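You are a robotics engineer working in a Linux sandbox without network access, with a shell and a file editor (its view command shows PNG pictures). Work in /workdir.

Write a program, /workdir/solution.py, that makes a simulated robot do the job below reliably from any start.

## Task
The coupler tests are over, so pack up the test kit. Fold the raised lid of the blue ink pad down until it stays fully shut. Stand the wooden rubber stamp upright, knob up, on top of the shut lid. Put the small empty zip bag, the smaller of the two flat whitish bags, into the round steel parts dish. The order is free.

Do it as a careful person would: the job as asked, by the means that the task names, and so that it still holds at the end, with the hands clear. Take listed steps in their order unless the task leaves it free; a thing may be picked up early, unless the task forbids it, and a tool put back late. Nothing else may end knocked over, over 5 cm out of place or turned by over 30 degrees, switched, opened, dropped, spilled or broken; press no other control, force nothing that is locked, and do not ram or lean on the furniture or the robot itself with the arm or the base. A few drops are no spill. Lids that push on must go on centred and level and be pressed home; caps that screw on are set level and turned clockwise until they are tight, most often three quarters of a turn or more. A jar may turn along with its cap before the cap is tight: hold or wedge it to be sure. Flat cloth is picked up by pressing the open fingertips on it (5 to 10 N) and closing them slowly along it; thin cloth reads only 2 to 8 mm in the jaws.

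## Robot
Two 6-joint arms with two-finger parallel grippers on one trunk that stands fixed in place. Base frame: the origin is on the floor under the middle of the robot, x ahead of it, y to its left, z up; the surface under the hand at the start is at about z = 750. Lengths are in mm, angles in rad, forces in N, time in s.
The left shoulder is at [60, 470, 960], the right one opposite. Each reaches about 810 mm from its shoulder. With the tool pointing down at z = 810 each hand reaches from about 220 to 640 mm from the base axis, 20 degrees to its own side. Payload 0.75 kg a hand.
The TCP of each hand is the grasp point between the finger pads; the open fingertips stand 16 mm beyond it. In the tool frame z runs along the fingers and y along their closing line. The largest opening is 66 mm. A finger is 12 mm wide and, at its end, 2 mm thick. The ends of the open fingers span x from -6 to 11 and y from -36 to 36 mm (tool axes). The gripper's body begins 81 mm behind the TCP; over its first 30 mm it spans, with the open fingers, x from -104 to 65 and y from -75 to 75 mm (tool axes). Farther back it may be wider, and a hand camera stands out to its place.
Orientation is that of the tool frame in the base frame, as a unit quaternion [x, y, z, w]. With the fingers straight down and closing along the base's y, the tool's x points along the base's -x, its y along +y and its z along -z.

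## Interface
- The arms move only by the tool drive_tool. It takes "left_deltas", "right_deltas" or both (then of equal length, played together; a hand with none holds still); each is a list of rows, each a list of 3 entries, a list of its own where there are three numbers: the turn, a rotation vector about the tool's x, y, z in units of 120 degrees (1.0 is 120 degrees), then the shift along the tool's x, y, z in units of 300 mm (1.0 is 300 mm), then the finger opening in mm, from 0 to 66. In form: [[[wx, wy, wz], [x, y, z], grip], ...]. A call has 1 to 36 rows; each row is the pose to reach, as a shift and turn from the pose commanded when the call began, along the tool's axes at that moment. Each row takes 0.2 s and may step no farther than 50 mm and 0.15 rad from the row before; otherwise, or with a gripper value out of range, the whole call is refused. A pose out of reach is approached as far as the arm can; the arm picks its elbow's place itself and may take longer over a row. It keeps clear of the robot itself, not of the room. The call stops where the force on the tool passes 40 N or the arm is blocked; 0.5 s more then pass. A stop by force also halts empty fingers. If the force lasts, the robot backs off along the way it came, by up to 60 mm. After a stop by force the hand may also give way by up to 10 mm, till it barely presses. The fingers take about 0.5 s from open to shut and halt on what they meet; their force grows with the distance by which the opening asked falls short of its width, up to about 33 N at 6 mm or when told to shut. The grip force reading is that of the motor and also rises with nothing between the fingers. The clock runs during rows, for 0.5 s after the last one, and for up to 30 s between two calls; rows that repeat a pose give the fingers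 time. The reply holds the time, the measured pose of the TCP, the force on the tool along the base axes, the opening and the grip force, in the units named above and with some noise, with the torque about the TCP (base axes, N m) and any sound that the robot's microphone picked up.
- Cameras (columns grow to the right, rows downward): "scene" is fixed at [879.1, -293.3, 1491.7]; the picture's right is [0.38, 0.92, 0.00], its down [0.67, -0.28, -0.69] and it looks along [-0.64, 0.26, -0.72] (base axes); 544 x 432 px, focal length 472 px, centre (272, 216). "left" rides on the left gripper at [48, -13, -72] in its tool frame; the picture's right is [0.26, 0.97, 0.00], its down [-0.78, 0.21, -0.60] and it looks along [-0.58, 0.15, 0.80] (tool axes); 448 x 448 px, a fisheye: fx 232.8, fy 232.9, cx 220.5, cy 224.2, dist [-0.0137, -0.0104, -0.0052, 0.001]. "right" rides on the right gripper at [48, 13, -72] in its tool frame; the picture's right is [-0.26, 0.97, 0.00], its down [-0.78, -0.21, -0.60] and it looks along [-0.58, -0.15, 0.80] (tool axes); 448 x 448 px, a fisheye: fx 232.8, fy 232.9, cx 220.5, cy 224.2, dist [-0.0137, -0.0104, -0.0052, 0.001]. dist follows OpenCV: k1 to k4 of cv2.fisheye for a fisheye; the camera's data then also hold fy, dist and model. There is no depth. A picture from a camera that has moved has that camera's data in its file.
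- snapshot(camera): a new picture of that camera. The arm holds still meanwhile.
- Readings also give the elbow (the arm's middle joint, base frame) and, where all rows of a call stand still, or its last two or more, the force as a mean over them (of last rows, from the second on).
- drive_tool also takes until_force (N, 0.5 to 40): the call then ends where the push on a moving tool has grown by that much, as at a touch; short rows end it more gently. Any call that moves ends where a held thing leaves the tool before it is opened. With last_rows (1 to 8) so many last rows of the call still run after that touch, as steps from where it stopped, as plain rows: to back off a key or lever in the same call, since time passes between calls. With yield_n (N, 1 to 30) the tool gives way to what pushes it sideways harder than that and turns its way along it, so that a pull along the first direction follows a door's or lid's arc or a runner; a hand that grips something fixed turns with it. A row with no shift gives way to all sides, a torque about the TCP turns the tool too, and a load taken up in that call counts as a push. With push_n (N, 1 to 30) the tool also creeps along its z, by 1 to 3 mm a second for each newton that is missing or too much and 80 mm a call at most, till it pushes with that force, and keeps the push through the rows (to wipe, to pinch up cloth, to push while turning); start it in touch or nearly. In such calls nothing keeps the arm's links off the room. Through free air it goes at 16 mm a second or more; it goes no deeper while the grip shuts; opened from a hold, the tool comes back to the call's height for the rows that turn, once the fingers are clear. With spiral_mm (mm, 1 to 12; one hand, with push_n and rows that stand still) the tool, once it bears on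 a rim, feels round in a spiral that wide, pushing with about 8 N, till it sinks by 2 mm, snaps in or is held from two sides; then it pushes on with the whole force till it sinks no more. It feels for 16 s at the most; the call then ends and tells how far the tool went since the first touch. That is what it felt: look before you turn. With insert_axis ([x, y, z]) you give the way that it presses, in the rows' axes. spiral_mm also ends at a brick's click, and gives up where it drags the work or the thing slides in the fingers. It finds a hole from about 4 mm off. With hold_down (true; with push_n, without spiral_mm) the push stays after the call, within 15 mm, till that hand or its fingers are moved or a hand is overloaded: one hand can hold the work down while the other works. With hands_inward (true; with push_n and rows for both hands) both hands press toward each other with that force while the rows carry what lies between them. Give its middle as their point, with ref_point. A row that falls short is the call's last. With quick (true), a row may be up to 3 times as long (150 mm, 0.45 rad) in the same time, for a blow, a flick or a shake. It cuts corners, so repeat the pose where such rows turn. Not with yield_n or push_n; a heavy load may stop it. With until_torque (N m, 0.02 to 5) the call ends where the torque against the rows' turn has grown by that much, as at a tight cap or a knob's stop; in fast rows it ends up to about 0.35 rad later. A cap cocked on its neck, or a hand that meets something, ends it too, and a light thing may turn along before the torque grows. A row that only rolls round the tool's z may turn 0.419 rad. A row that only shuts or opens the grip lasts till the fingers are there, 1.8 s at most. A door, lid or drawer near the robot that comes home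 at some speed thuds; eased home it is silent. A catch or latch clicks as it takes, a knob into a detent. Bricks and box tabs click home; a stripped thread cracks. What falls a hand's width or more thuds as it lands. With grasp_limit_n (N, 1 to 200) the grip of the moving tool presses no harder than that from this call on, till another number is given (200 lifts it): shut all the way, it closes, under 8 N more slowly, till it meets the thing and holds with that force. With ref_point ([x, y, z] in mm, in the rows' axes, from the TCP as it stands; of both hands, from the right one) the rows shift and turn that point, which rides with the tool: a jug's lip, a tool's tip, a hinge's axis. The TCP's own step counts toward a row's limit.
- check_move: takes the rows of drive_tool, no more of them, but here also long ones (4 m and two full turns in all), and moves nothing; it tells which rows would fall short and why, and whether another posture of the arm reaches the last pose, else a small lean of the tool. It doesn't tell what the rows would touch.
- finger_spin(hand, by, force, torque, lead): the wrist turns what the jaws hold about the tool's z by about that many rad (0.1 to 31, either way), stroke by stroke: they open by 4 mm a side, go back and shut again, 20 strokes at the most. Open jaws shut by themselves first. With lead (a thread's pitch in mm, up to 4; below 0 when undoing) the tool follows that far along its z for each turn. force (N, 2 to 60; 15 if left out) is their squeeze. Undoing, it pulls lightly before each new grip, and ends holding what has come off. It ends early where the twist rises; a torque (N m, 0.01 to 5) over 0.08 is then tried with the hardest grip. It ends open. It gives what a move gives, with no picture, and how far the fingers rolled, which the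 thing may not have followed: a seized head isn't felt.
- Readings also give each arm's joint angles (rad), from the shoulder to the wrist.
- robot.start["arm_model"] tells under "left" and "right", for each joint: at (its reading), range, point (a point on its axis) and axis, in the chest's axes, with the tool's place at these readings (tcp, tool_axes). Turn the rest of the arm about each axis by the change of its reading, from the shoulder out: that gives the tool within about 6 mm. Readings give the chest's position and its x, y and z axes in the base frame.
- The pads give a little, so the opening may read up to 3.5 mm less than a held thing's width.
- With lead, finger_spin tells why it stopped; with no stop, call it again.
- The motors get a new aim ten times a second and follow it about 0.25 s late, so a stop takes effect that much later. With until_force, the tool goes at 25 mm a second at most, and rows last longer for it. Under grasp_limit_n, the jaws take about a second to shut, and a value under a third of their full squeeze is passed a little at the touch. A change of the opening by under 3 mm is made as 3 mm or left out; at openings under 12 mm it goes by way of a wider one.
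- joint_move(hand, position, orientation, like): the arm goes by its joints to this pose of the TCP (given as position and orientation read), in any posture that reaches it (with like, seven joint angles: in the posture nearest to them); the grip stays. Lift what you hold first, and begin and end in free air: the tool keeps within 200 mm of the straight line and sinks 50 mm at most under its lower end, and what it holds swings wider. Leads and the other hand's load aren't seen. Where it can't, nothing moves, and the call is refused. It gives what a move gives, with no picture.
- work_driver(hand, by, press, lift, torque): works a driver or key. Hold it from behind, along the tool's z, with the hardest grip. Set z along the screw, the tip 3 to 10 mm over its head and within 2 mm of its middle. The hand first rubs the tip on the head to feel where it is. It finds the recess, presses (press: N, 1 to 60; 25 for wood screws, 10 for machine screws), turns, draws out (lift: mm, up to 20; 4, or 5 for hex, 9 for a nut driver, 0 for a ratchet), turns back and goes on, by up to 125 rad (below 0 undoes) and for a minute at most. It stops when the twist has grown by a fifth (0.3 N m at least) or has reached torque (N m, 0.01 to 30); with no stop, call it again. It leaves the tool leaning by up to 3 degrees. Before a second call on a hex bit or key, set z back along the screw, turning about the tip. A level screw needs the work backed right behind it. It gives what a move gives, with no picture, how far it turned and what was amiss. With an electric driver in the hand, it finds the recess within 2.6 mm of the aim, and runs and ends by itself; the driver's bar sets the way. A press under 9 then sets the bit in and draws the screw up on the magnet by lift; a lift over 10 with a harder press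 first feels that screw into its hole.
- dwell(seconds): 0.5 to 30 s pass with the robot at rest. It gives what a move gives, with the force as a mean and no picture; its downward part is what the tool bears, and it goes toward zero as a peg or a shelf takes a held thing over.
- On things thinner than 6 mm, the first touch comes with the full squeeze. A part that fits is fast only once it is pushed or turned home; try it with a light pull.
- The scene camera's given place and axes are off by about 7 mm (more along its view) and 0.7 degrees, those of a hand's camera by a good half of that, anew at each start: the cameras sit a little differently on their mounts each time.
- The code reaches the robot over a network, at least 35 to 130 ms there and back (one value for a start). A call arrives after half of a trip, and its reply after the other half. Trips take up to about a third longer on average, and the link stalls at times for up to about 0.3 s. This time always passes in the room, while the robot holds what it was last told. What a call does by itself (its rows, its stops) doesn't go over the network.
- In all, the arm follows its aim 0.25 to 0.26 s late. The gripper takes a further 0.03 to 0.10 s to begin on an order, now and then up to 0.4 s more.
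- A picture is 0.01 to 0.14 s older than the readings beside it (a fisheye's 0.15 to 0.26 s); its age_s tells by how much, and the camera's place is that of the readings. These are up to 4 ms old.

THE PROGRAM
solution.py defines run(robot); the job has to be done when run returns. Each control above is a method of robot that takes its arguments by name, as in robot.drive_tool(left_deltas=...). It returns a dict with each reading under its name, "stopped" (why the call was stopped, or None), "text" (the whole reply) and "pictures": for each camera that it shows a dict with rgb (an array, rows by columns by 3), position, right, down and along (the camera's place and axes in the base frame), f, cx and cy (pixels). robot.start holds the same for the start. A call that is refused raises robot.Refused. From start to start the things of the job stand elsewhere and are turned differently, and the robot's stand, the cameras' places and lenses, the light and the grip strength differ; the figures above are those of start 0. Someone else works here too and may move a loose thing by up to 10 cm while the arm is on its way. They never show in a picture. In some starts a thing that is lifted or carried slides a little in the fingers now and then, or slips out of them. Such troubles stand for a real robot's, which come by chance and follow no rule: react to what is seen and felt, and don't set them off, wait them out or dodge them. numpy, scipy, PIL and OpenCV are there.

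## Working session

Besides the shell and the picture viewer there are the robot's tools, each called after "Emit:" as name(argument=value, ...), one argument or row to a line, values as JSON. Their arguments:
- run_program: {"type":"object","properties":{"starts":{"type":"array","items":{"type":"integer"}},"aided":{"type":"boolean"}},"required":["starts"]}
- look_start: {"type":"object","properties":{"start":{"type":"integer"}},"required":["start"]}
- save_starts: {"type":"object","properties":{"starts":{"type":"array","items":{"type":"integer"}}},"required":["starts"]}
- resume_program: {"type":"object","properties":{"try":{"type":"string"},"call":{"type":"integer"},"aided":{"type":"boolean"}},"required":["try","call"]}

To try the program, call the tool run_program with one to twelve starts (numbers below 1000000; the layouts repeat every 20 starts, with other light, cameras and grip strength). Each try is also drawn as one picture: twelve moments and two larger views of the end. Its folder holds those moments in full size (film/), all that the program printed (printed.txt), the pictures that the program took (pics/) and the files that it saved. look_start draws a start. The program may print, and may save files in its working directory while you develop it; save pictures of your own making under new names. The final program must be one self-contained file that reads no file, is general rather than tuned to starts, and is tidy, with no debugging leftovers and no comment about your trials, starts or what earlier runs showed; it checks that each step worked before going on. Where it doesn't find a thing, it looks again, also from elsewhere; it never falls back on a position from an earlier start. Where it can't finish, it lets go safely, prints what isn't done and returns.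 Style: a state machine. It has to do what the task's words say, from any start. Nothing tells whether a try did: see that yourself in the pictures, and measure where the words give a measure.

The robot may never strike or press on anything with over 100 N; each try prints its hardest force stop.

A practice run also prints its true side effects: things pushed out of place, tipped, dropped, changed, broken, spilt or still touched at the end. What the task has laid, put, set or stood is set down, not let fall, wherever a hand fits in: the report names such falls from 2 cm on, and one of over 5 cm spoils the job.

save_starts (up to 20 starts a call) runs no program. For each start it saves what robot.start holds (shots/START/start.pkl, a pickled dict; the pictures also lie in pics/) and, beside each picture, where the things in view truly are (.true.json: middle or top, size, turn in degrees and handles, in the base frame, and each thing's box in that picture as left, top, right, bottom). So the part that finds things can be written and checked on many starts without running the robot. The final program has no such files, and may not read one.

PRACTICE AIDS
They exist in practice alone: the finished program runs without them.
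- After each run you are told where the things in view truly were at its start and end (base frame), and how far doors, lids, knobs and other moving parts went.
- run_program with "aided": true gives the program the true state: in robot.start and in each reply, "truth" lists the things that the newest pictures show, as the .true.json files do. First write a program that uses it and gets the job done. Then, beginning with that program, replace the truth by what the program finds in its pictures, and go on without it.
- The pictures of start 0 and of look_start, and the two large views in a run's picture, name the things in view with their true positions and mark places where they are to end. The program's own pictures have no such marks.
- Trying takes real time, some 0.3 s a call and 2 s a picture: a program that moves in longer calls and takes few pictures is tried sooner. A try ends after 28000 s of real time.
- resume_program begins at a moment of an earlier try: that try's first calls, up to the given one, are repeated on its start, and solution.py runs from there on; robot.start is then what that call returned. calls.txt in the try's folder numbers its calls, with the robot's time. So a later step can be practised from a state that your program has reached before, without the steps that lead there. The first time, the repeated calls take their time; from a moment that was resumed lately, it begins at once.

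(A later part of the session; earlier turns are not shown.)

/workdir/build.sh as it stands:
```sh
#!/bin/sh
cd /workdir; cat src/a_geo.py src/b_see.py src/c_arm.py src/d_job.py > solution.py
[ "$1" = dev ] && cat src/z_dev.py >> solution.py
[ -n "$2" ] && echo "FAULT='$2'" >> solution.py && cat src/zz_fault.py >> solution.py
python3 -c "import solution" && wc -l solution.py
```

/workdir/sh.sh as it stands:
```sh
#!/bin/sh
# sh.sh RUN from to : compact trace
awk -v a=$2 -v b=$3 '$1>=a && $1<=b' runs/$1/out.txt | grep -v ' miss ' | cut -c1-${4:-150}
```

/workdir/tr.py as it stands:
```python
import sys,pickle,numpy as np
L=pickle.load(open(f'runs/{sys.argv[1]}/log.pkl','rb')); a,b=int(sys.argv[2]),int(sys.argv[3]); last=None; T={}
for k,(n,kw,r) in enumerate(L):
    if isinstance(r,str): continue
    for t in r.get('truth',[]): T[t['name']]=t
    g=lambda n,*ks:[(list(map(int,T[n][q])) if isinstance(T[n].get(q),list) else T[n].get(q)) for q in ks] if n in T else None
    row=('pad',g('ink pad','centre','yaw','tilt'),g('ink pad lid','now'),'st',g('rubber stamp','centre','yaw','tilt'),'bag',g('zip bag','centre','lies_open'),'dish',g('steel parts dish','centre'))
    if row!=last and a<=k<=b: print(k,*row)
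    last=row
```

Emit:
run_program(
  starts=[61,62,63,64,65,66],
  aided=true,
)

```text
start 61: the program ran to its end; ended at 263 s after 154 calls; force stops 0; side effects: none; picture: runs/029_start61/film.png
truly, at the start (base frame, mm): ink pad lid middle [290.0, -45.0, 790.0], turned to 110.5 degrees (shut 0.0, open 178.0); rubber stamp middle [382.0, -148.0, 788.0], turned 171.0 degrees; ink pad middle [286.0, 10.0, 757.0], turned -176.0 degrees; zip bag middle [663.0, -152.0, 754.0], its own corners [[636.0, -129.0, 753.0], [644.0, -181.0, 754.0], [689.0, -174.0, 754.0], [682.0, -123.0, 753.0]], 100% lying open; dish top [401.0, -377.0, 764.0], turned 56.0 degrees; steel parts dish middle [401.0, -377.0, 771.0], turned 56.0 degrees; leaflet bag middle [630.0, -320.0, 753.0], its own corners [[590.0, -279.0, 753.0], [586.0, -356.0, 753.0], [669.0, -362.0, 753.0], [674.0, -284.0, 753.0]], 100% lying open; tweezers middle [553.0, 184.0, 757.0], turned -58.0 degrees; tweezers leg middle [555.0, 189.0, 757.0], turned to -0.0 degrees (shut 0.0, open 5.0); model shunter middle [560.0, -585.0, 794.0], turned -90.0 degrees; black height gauge middle [579.0, -89.0, 763.0], turned -154.0 degrees; scratched height gauge middle [595.0, -31.0, 759.0], turned 180.0 degrees; studded height gauge middle [616.0, -66.0, 759.0], turned -82.0 degrees; grey height gauge middle [636.0, -24.0, 760.0], turned -53.0 degrees; brown height gauge middle [670.0, -21.0, 761.0], turned 0.0 degrees
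truly, at the end (base frame, mm): ink pad lid middle [287.0, 9.0, 766.0], turned to -0.0 degrees (shut 0.0, open 178.0); rubber stamp middle [288.0, 9.0, 806.0], turned -161.0 degrees; ink pad middle [287.0, 9.0, 757.0], turned -177.0 degrees; zip bag middle [396.0, -377.0, 771.0], its own corners [[400.0, -389.0, 770.0], [413.0, -365.0, 771.0], [381.0, -361.0, 770.0], [384.0, -396.0, 783.0]], 32% lying open; dish top [401.0, -377.0, 764.0], turned 56.0 degrees; steel parts dish middle [401.0, -377.0, 771.0], turned 56.0 degrees; model shunter middle [560.0, -585.0, 794.0], turned -90.0 degrees; small screwdriver middle [590.0, 505.0, 754.0], turned 28.0 degrees; tweezers middle [553.0, 184.0, 757.0], turned -58.0 degrees
truly, parts that move: ink pad lid turns from 0 (shut) to 178 (open) degrees: 110.5 at the start, -0 to 110.5 on the way, -0 at the end; tweezers leg turns from 0 (shut) to 5 (open) degrees: -0 at the start, -0 to -0 on the way, -0 at the end; keyboard second alt key slides from 0 (shut) to 4 (open) mm: -0 at the start, -0 to -0 on the way, -0 at the end; keyboard fn key slides from 0 (shut) to 4 (open) mm: -0 at the start, -0 to -0 on the way, -0 at the end; keyboard second ctrl key slides from 0 (shut) to 4 (open) mm: -0 at the start, -0 to -0 on the way, -0 at the end; keyboard back arrow key slides from 0 (shut) to 4 (open) mm: -0 at the start, -0 to -0 on the way, -0 at the end; keyboard menu key slides from 0 (shut) to 4 (open) mm: -0 at the start, -0 to -0 on the way, -0 at the end; keyboard down arrow key slides from 0 (shut) to 4 (open) mm: -0 at the start, -0 to -0 on the way, -0 at the end
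carry_stamp: injected
carry_bag: injected
Done.

start 62: the program ran to its end; ended at 353 s after 200 calls; force stops 0; side effects: none; picture: runs/029_start62/film.png
truly, at the start (base frame, mm): ink pad lid middle [309.0, 148.0, 790.0], turned to 110.5 degrees (shut 0.0, open 178.0); rubber stamp middle [304.0, -24.0, 788.0], turned 71.0 degrees; ink pad middle [258.0, 169.0, 757.0], turned -112.0 degrees; zip bag middle [613.0, -102.0, 754.0], its own corners [[586.0, -79.0, 753.0], [594.0, -131.0, 754.0], [639.0, -124.0, 754.0], [632.0, -73.0, 753.0]], 100% lying open; dish top [322.0, -215.0, 764.0], turned -120.0 degrees; steel parts dish middle [322.0, -215.0, 771.0], turned -120.0 degrees; sprue offcut middle [308.0, -216.0, 765.0], turned -85.0 degrees; tweezers middle [503.0, 234.0, 757.0], turned -58.0 degrees; tweezers leg middle [505.0, 239.0, 757.0], turned to -0.0 degrees (shut 0.0, open 5.0); black height gauge middle [529.0, -39.0, 763.0], turned -154.0 degrees; scratched height gauge middle [545.0, 19.0, 759.0], turned 180.0 degrees; studded height gauge middle [566.0, -16.0, 759.0], turned -82.0 degrees; cross screwdriver middle [620.0, 410.0, 765.0], turned -4.0 degrees; grey height gauge middle [586.0, 26.0, 760.0], turned -53.0 degrees; pencil middle [660.0, 375.0, 754.0], turned 1.0 degrees; brown height gauge middle [620.0, 29.0, 761.0], turned 0.0 degrees
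truly, at the end (base frame, mm): ink pad lid middle [258.0, 168.0, 766.0], turned to -0.0 degrees (shut 0.0, open 178.0); rubber stamp middle [258.0, 169.0, 806.0], turned 64.0 degrees; ink pad middle [258.0, 168.0, 757.0], turned -112.0 degrees; zip bag middle [309.0, -221.0, 773.0], its own corners [[328.0, -211.0, 765.0], [284.0, -215.0, 771.0], [314.0, -243.0, 767.0], [303.0, -223.0, 786.0]], 44% lying open; dish top [322.0, -215.0, 764.0], turned -120.0 degrees; model shunter middle [510.0, -535.0, 794.0], turned -90.0 degrees; sprue offcut middle [308.0, -216.0, 765.0], turned -84.0 degrees; steel parts dish middle [322.0, -215.0, 771.0], turned -120.0 degrees; sprue offcut middle [337.0, -212.0, 765.0], turned -100.0 degrees; small screwdriver middle [540.0, 555.0, 754.0], turned 28.0 degrees; tweezers middle [503.0, 234.0, 757.0], turned -58.0 degrees; speed knob middle [621.0, -562.0, 818.0], turned to 0.0 degrees (shut 0.0, open 270.0); open wagon middle [510.0, -720.0, 785.0], turned -90.0 degrees; tweezers leg middle [505.0, 239.0, 757.0], turned to -0.0 degrees (shut 0.0, open 5.0); direction slider middle [601.0, -640.0, 815.0], slid to 18.0 (shut 0.0, open 18.0); cross screwdriver middle [620.0, 410.0, 765.0], turned -4.0 degrees
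truly, parts that move: ink pad lid turns from 0 (shut) to 178 (open) degrees: 110.5 at the start, -0 to 110.5 on the way, -0 at the end; tweezers leg turns from 0 (shut) to 5 (open) degrees: -0 at the start, -0 to -0 on the way, -0 at the end; speed knob turns from 0 (shut) to 270 (open) degrees: 0 at the start, 0 to 0 on the way, 0 at the end; model shunter axle turns from 0 (shut) to 360 (open) degrees: 0 at the start, 0 to 0 on the way, 0 at the end; direction slider slides from 0 (shut) to 18 (open) mm: 18 at the start, 18 to 18 on the way, 18 at the end; keyboard second alt key slides from 0 (shut) to 4 (open) mm: -0 at the start, -0 to -0 on the way, -0 at the end; keyboard fn key slides from 0 (shut) to 4 (open) mm: -0 at the start, -0 to -0 on the way, -0 at the end; keyboard menu key slides from 0 (shut) to 4 (open) mm: -0 at the start, -0 to -0 on the way, -0 at the end
carry_stamp: injected
carry_bag: injected
reach_bag: the zip bag has moved
reach_bag: the zip bag has moved
Done.

start 63: the program ran to its end; ended at 288 s after 162 calls; force stops 0; side effects: none; picture: runs/029_start63/film.png
truly, at the start (base frame, mm): ink pad lid middle [347.0, 109.0, 790.0], turned to 110.5 degrees (shut 0.0, open 178.0); rubber stamp middle [379.0, -139.0, 788.0], turned 62.0 degrees; ink pad middle [341.0, 54.0, 757.0], turned -6.0 degrees; zip bag middle [663.0, -152.0, 754.0], its own corners [[636.0, -129.0, 753.0], [644.0, -181.0, 754.0], [689.0, -174.0, 754.0], [682.0, -122.0, 753.0]], 100% lying open; dish top [313.0, -397.0, 764.0], turned -51.0 degrees; sprue offcut middle [316.0, -382.0, 765.0], turned -31.0 degrees; steel parts dish middle [313.0, -397.0, 771.0], turned -51.0 degrees; sprue offcut middle [309.0, -411.0, 765.0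], turned -16.0 degrees; black height gauge middle [579.0, -88.0, 763.0], turned -154.0 degrees; leaflet bag middle [630.0, -320.0, 753.0], its own corners [[591.0, -278.0, 753.0], [586.0, -356.0, 753.0], [669.0, -362.0, 753.0], [674.0, -284.0, 753.0]], 100% lying open; studded height gauge middle [616.0, -66.0, 759.0], turned -82.0 degrees; scratched height gauge middle [595.0, -31.0, 759.0], turned 180.0 degrees; tweezers middle [553.0, 184.0, 757.0], turned -58.0 degrees; tweezers leg middle [555.0, 189.0, 757.0], turned to -0.0 degrees (shut 0.0, open 5.0); whisker coupler middle [602.0, -15.0, 755.0], turned 26.0 degrees; whisker coupler middle [618.0, -26.0, 755.0], turned 114.0 degrees
truly, at the end (base frame, mm): ink pad lid middle [343.0, 51.0, 766.0], turned to -0.0 degrees (shut 0.0, open 178.0); rubber stamp middle [343.0, 50.0, 806.0], turned 79.0 degrees; ink pad middle [343.0, 51.0, 757.0], turned -6.0 degrees; zip bag middle [304.0, -397.0, 771.0], its own corners [[287.0, -384.0, 764.0], [290.0, -417.0, 764.0], [319.0, -407.0, 767.0], [318.0, -384.0, 764.0]], 41% lying open; dish top [313.0, -397.0, 764.0], turned -51.0 degrees; steel parts dish middle [313.0, -397.0, 771.0], turned -51.0 degrees; model shunter middle [560.0, -585.0, 794.0], turned -90.0 degrees
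truly, parts that move: ink pad lid turns from 0 (shut) to 178 (open) degrees: 110.5 at the start, -0 to 110.5 on the way, -0 at the end; tweezers leg turns from 0 (shut) to 5 (open) degrees: -0 at the start, -0 to -0 on the way, -0 at the end; keyboard second alt key slides from 0 (shut) to 4 (open) mm: -0 at the start, -0 to -0 on the way, -0 at the end; keyboard fn key slides from 0 (shut) to 4 (open) mm: -0 at the start, -0 to -0 on the way, -0 at the end; speed knob turns from 0 (shut) to 270 (open) degrees: 0 at the start, 0 to 0 on the way, 0 at the end; open wagon axle turns from 0 (shut) to 360 (open) degrees: -0 at the start, -0 to -0 on the way, -0 at the end; keyboard forward arrow key slides from 0 (shut) to 4 (open) mm: -0 at the start, -0 to -0 on the way, -0 at the end; direction slider slides from 0 (shut) to 18 (open) mm: 18 at the start, 18 to 18 on the way, 18 at the end
carry_stamp: injected
carry_bag: injected
Done.

start 64: the program ran to its end; ended at 305 s after 176 calls; force stops 0; side effects: none; picture: runs/029_start64/film.png
truly, at the start (base frame, mm): ink pad lid middle [460.0, 75.0, 790.0], turned to 110.5 degrees (shut 0.0, open 178.0); rubber stamp middle [301.0, -40.0, 788.0], turned 118.0 degrees; ink pad middle [410.0, 98.0, 757.0], turned -114.0 degrees; zip bag middle [663.0, -152.0, 754.0], its own corners [[636.0, -129.0, 753.0], [644.0, -181.0, 754.0], [689.0, -174.0, 754.0], [682.0, -123.0, 753.0]], 100% lying open; dish top [401.0, -304.0, 764.0], turned 5.0 degrees; steel parts dish middle [401.0, -304.0, 771.0], turned 5.0 degrees; black height gauge middle [579.0, -89.0, 763.0], turned -154.0 degrees; studded height gauge middle [616.0, -66.0, 759.0], turned -82.0 degrees; scratched height gauge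 middle [595.0, -31.0, 759.0], turned 180.0 degrees; leaflet bag middle [630.0, -320.0, 753.0], its own corners [[590.0, -279.0, 753.0], [586.0, -356.0, 753.0], [669.0, -362.0, 753.0], [674.0, -284.0, 753.0]], 100% lying open; grey height gauge middle [636.0, -24.0, 760.0], turned -53.0 degrees; brown height gauge middle [670.0, -21.0, 761.0], turned 0.0 degrees; tweezers middle [553.0, 184.0, 757.0], turned -58.0 degrees; half used sprue middle [695.0, -85.0, 754.0], turned -53.0 degrees; tweezers leg middle [555.0, 189.0, 757.0], turned to -0.0 degrees (shut 0.0, open 5.0); plain box sprue middle [707.0, -74.0, 757.0], turned -78.0 degrees
truly, at the end (base frame, mm): ink pad lid middle [409.0, 164.0, 766.0], turned to -0.0 degrees (shut 0.0, open 178.0); rubber stamp middle [410.0, 165.0, 806.0], turned 145.0 degrees; ink pad middle [408.0, 164.0, 757.0], turned -129.0 degrees; zip bag middle [387.0, -312.0, 769.0], its own corners [[364.0, -302.0, 768.0], [380.0, -338.0, 770.0], [406.0, -317.0, 764.0], [399.0, -292.0, 767.0]], 53% lying open; dish top [401.0, -304.0, 764.0], turned 5.0 degrees; steel parts dish middle [401.0, -304.0, 771.0], turned 5.0 degrees; model shunter middle [560.0, -585.0, 794.0], turned -90.0 degrees; small screwdriver middle [590.0, 505.0, 754.0], turned 28.0 degrees; tweezers middle [553.0, 184.0, 757.0], turned -58.0 degrees
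truly, parts that move: ink pad lid turns from 0 (shut) to 178 (open) degrees: 110.5 at the start, -0 to 110.8 on the way, -0 at the end; tweezers leg turns from 0 (shut) to 5 (open) degrees: -0 at the start, -0 to -0 on the way, -0 at the end; keyboard sys key slides from 0 (shut) to 4 (open) mm: -0 at the start, -0 to -0 on the way, -0 at the end; keyboard second alt key slides from 0 (shut) to 4 (open) mm: -0 at the start, -0 to -0 on the way, -0 at the end; keyboard fn key slides from 0 (shut) to 4 (open) mm: -0 at the start, -0 to -0 on the way, -0 at the end; keyboard menu key slides from 0 (shut) to 4 (open) mm: -0 at the start, -0 to -0 on the way, -0 at the end; keyboard second ctrl key slides from 0 (shut) to 4 (open) mm: -0 at the start, -0 to -0 on the way, -0 at the end; model shunter axle turns from 0 (shut) to 360 (open) degrees: 0 at the start, 0 to 0 on the way, 0 at the end
fold_lid: the ink pad is not in sight
reach_lid: the ink pad has moved
carry_stamp: injected
carry_bag: injected
Done.

start 65: the program ran to its end; ended at 323 s after 187 calls; force stops 0; side effects: none; picture: runs/029_start65/film.png
truly, at the start (base frame, mm): ink pad lid middle [286.0, 18.0, 790.0], turned to 110.5 degrees (shut 0.0, open 178.0); rubber stamp middle [332.0, -5.0, 788.0], turned 164.0 degrees; ink pad middle [277.0, 73.0, 757.0], turned -171.0 degrees; zip bag middle [663.0, -152.0, 754.0], its own corners [[636.0, -129.0, 753.0], [644.0, -181.0, 754.0], [689.0, -174.0, 754.0], [682.0, -123.0, 753.0]], 100% lying open; dish top [336.0, -299.0, 764.0], turned 138.0 degrees; tweezers middle [553.0, 184.0, 757.0], turned -58.0 degrees; tweezers leg middle [555.0, 189.0, 757.0], turned to -0.0 degrees (shut 0.0, open 5.0); steel parts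 dish middle [336.0, -299.0, 771.0], turned 138.0 degrees; scratched height gauge middle [595.0, -31.0, 759.0], turned 180.0 degrees; grey height gauge middle [636.0, -24.0, 760.0], turned -53.0 degrees; black height gauge middle [579.0, -89.0, 763.0], turned -154.0 degrees; studded height gauge middle [616.0, -66.0, 759.0], turned -82.0 degrees; blister pack middle [693.0, 69.0, 756.0], turned -96.0 degrees; brown height gauge middle [670.0, -21.0, 761.0], turned 0.0 degrees; closed coupler box middle [684.0, 0.0, 756.0], turned -95.0 degrees; cross screwdriver middle [670.0, 360.0, 765.0], turned -4.0 degrees
truly, at the end (base frame, mm): ink pad lid middle [277.0, 75.0, 766.0], turned to -0.0 degrees (shut 0.0, open 178.0); rubber stamp middle [274.0, 76.0, 806.0], turned -160.0 degrees; ink pad middle [277.0, 75.0, 757.0], turned -173.0 degrees; zip bag middle [329.0, -302.0, 770.0], its own corners [[326.0, -287.0, 764.0], [310.0, -324.0, 772.0], [343.0, -311.0, 765.0], [347.0, -283.0, 770.0]], 49% lying open; dish top [336.0, -299.0, 764.0], turned 138.0 degrees; steel parts dish middle [336.0, -299.0, 771.0], turned 138.0 degrees; model shunter middle [560.0, -585.0, 794.0], turned -90.0 degrees; small screwdriver middle [590.0, 505.0, 754.0], turned 28.0 degrees
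truly, parts that move: ink pad lid turns from 0 (shut) to 178 (open) degrees: 110.5 at the start, -0 to 110.5 on the way, -0 at the end; tweezers leg turns from 0 (shut) to 5 (open) degrees: -0 at the start, -0 to -0 on the way, -0 at the end; keyboard second alt key slides from 0 (shut) to 4 (open) mm: -0 at the start, -0 to -0 on the way, -0 at the end; model shunter axle turns from 0 (shut) to 360 (open) degrees: 0 at the start, 0 to 0 on the way, 0 at the end; model shunter axle turns from 0 (shut) to 360 (open) degrees: 0 at the start, 0 to 0 on the way, 0 at the end; model shunter axle turns from 0 (shut) to 360 (open) degrees: 0 at the start, 0 to 0 on the way, 0 at the end
carry_stamp: injected
carry_bag: injected
Done.

start 66: the program ran to its end; ended at 360 s after 195 calls; force stops 0; side effects: none; picture: runs/029_start66/film.png
truly, at the start (base frame, mm): ink pad lid middle [306.0, 89.0, 790.0], turned to 110.5 degrees (shut 0.0, open 178.0); rubber stamp middle [395.0, -157.0, 788.0], turned -90.0 degrees; ink pad middle [356.0, 66.0, 757.0], turned 66.0 degrees; zip bag middle [613.0, -152.0, 754.0], its own corners [[586.0, -129.0, 753.0], [594.0, -181.0, 754.0], [639.0, -174.0, 754.0], [632.0, -123.0, 753.0]], 100% lying open; dish top [290.0, -342.0, 764.0], turned 128.0 degrees; sprue offcut middle [295.0, -328.0, 765.0], turned 163.0 degrees; steel parts dish middle [290.0, -342.0, 771.0], turned 128.0 degrees; sprue offcut middle [287.0, -357.0, 765.0], turned 148.0 degrees; black height gauge middle [529.0, -89.0, 763.0], turned -154.0 degrees; tweezers middle [503.0, 184.0, 757.0], turned -58.0 degrees; studded height gauge middle [566.0, -66.0, 759.0], turned -82.0 degrees; tweezers leg middle [505.0, 189.0, 757.0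], turned to -0.0 degrees (shut 0.0, open 5.0); scratched height gauge middle [545.0, -31.0, 759.0], turned 180.0 degrees; leaflet bag middle [580.0, -320.0, 753.0], its own corners [[540.0, -279.0, 753.0], [536.0, -356.0, 753.0], [619.0, -362.0, 753.0], [624.0, -284.0, 753.0]], 100% lying open; grey height gauge middle [586.0, -24.0, 760.0], turned -53.0 degrees; brown height gauge middle [620.0, -21.0, 761.0], turned 0.0 degrees
truly, at the end (base frame, mm): ink pad lid middle [357.0, 63.0, 766.0], turned to -0.0 degrees (shut 0.0, open 178.0); rubber stamp middle [358.0, 64.0, 806.0], turned -86.0 degrees; ink pad middle [357.0, 63.0, 757.0], turned 66.0 degrees; zip bag middle [284.0, -341.0, 770.0], its own corners [[273.0, -326.0, 765.0], [265.0, -360.0, 771.0], [294.0, -351.0, 764.0], [304.0, -325.0, 772.0]], 40% lying open; dish top [290.0, -342.0, 764.0], turned 128.0 degrees; sprue offcut middle [287.0, -357.0, 765.0], turned 147.0 degrees; steel parts dish middle [290.0, -342.0, 771.0], turned 128.0 degrees; sprue offcut middle [295.0, -328.0, 765.0], turned 163.0 degrees; model shunter middle [510.0, -585.0, 794.0], turned -90.0 degrees; speed knob middle [621.0, -612.0, 818.0], turned to 0.0 degrees (shut 0.0, open 270.0); leaflet bag middle [580.0, -320.0, 753.0], its own corners [[540.0, -279.0, 753.0], [536.0, -356.0, 753.0], [619.0, -362.0, 753.0], [624.0, -284.0, 753.0]], 100% lying open; cross screwdriver middle [620.0, 360.0, 765.0], turned -4.0 degrees; tweezers middle [503.0, 184.0, 757.0], turned -58.0 degrees; tweezers leg middle [505.0, 189.0, 757.0], turned to -0.0 degrees (shut 0.0, open 5.0); art brush middle [630.0, 430.0, 755.0], turned 7.0 degrees
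truly, parts that move: ink pad lid turns from 0 (shut) to 178 (open) degrees: 110.5 at the start, -0 to 110.5 on the way, -0 at the end; tweezers leg turns from 0 (shut) to 5 (open) degrees: -0 at the start, -0 to -0 on the way, -0 at the end; speed knob turns from 0 (shut) to 270 (open) degrees: 0 at the start, 0 to 0 on the way, 0 at the end; keyboard second alt key slides from 0 (shut) to 4 (open) mm: -0 at the start, -0 to -0 on the way, -0 at the end; keyboard fn key slides from 0 (shut) to 4 (open) mm: -0 at the start, -0 to -0 on the way, -0 at the end; keyboard menu key slides from 0 (shut) to 4 (open) mm: -0 at the start, -0 to -0 on the way, -0 at the end; keyboard second ctrl key slides from 0 (shut) to 4 (open) mm: -0 at the start, -0 to -0 on the way, -0 at the end; keyboard down arrow key slides from 0 (shut) to 4 (open) mm: -0 at the start, -0 to -0 on the way, -0 at the end
carry_stamp: injected
approach_knob: the rubber stamp is not in sight
carry_bag: injected
Done.
```

```bash
cd /workdir; ./sh.sh 029_start64 0 22 | cut -c1-200; python3 tr.py 029_start64 0 22 | cut -c1-220
```

```text
0 == survey right
0  > ink pad search 0.89 [416.1  88.3 750. ] [246.    0.    0.  111.1] err [-0.3  0.2  6.5]
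0  > ink pad search 0.93 [422.7  93.9 750. ] [244.5   0.    0.  113.3] err [-0.3 -2.9  2.4]
0  > ink pad search 0.89 [395.4 110.9 750. ] [249.7   0.    0.  113.5] err [ 4.3 -2.1 -8.6]
0  > rubber stamp search 0.79 [313.9 -37.9 814. ] [121.6   0.    0.    0. ] err [ 0.2  0.3 -5.6]
0  > rubber stamp search 0.84 [288.2 -25.1 814. ] [117.5   0.    0.    0. ] err [2.5 0.6 0.2]
0  > rubber stamp search 0.92 [292.5 -51.7 814. ] [123.3   0.    0.    0. ] err [ 1.  -1.1  1.6]
0  > steel dish search 0.91 [ 412.4 -299.9  791. ] [0. 0. 0. 0.] err [ 0.6 -0.1 15. ]
0  > steel dish search 0.69 [ 384.2 -302.7  791. ] [0. 0. 0. 0.] err [-0.4  0.5 -3.1]
0  > steel dish search 0.73 [ 406.9 -304.4  791. ] [0. 0. 0. 0.] err [1.7 0.4 1.4]
0  > zip bag search 0.76 [ 672. -153.  753.] [6. 0. 0. 0.] err [0. 0. 0.]
0 == choose right
0 == search right
0 == reach_lid right
1     r 13 [ 278.6 -468.9 1000.3] gap 65.9 F [11.8  1.2  1.4]
2     l 15 [454.   79.1 921.1] gap 65.9 F [-15.7  15.1  -2.9]
3  > ink pad refind 0.94 [420.2  97.6 750. ] [244.5   0.    0.  108.5] err [-0.9 -4.4  2.8]
3  > rubber stamp search 0.59 [310.3 -37.1 814. ] [117.4   0.    0.    0. ] err [-0.2  0.3  0.8]
3  > rubber stamp refind 0.59 [310.3 -37.1 814. ] [117.4   0.    0.    0. ] err [-0.2  0.3  0.8]
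4     l 7 [506.8  56.7 863.5] gap 0.0 F [-14.   12.2   1.5]
5  > ink pad refind 0.95 [416.6 101.5 750. ] [244.6   0.    0.  108.2] err [0.6 1.7 1.5]
6     l 11 [503.8  61.8 812.5] gap 0.0 F [ 2.9 -1.9  5.4]
7     l 4 [499.3  58.3 807.6] gap 0.0 F [ 2.9 -1.5  5.4]
8     l 4 [501.   62.7 803.9] gap 0.0 F [ 20.5 -19.3  -5.6]
9     l 4 [501.9  60.6 808.8] gap 0.0 F [ 1.  -0.4 -8.9]
10  > ink pad refind 0.94 [413.2 101.7 750. ] [245.    0.    0.  109.4] err [ 0.1  1.1 -2.6]
10 == fold_lid left
11     l 6 [493.6  64.1 809.7] gap 0.0 F [ 20.1 -17.4  -6. ]
12     l 4 [490.   66.1 813.5] gap 0.0 F [ 19.6 -17.5  -5.3]
13     l 4 [484.8  67.2 817.6] gap 0.0 F [ 18.8 -17.   -4.7]
14     l 4 [479.6  70.9 821.2] gap 0.0 F [ 18.4 -16.7  -5.3]
15  > ink pad search none
15  > ink pad refind none
15 !! the ink pad is not in sight
15 == recover left
15 == get_clear left
16     l 10 [478.5  70.2 912.2] gap 0.0 F [ 1.4 -0.6 -8.5]
16 == choose left
16 == search left
16 == reach_lid left
17     l 10 [446.1  85.  918.2] gap 65.9 F [-18.2  17.7  -3.6]
18  > ink pad search 0.78 [413.2 166.4 750. ] [230.   0.   0. 102.] err [ 0.1 -1.  -0.4]
18  > ink pad refind 0.78 [413.2 166.4 750. ] [230.   0.   0. 102.] err [ 0.1 -1.  -0.4]
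18 !! the ink pad has moved
18 == recover left
18 == get_clear left
18 == choose left
18 == search left
18 == reach_lid left
19     l 8 [439.9 142.3 915.4] gap 65.9 F [ 18.3 -16.1  -0.1]
20  > ink pad refind 0.94 [414.1 163.4 750. ] [229.8   0.    0.  109.5] err [-1.1 -0.9  1. ]
21     l 6 [486.  100.8 860.4] gap 0.0 F [-16.5  14.1   0.6]
22  > ink pad refind 0.94 [412.  168.1 750. ] [229.7   0.    0.  109.3] err [1.4 1.2 0.1]
0 pad [[410, 98, 757], -114.0, 0] [110.5] st [[301, -40, 788], 118.0, 0] bag [[663, -152, 754], 1.0] dish [[401, -304, 771]]
11 pad [[407, 165, 757], -129.0, 0] [110.8] st [[301, -40, 788], 118.0, 0] bag [[663, -152, 754], 1.0] dish [[401, -304, 771]]
```

```bash
cd /workdir; grep -n '!!\|\*\*' runs/029_start66/out.txt runs/029_start62/out.txt
```

```text
runs/029_start66/out.txt:110:52 ** fault carry_stamp
runs/029_start66/out.txt:138:65 !! the rubber stamp is not in sight
runs/029_start66/out.txt:295:153 ** fault carry_bag
runs/029_start62/out.txt:115:54 ** fault carry_stamp
runs/029_start62/out.txt:265:140 ** fault carry_bag
runs/029_start62/out.txt:290:152 !! the zip bag has moved
runs/029_start62/out.txt:314:160 !! the zip bag has moved
```

```bash
cd /workdir; ./build.sh; python3 -m pyflakes solution.py 2>&1 | head; awk 'length>130{print FILENAME": "FNR": "length}' solution.py; grep -n "open(\|pickle\|truth\|#" solution.py
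```

```text
1442 solution.py
python3.13: No module named pyflakes
solution.py: 432: 132
59:# ---------------------------------------------------------------- pictures
288:# ---------------------------------------------------------------- things
656:# ---------------------------------------------------------------- arms
817:                    self.ease = min(self.ease + 10, 20)  # friction reads as less force with the elbow more bent
901:# ---------------------------------------------------------------- the job
966:    # ------------------------------------------------------------ helpers
1028:    # ------------------------------------------------------------ finding things and choosing work
1071:    # ------------------------------------------------------------ the lid
1117:    # ------------------------------------------------------------ the stamp
1278:    # ------------------------------------------------------------ the bag
1378:    # ------------------------------------------------------------ setbacks and the end
```

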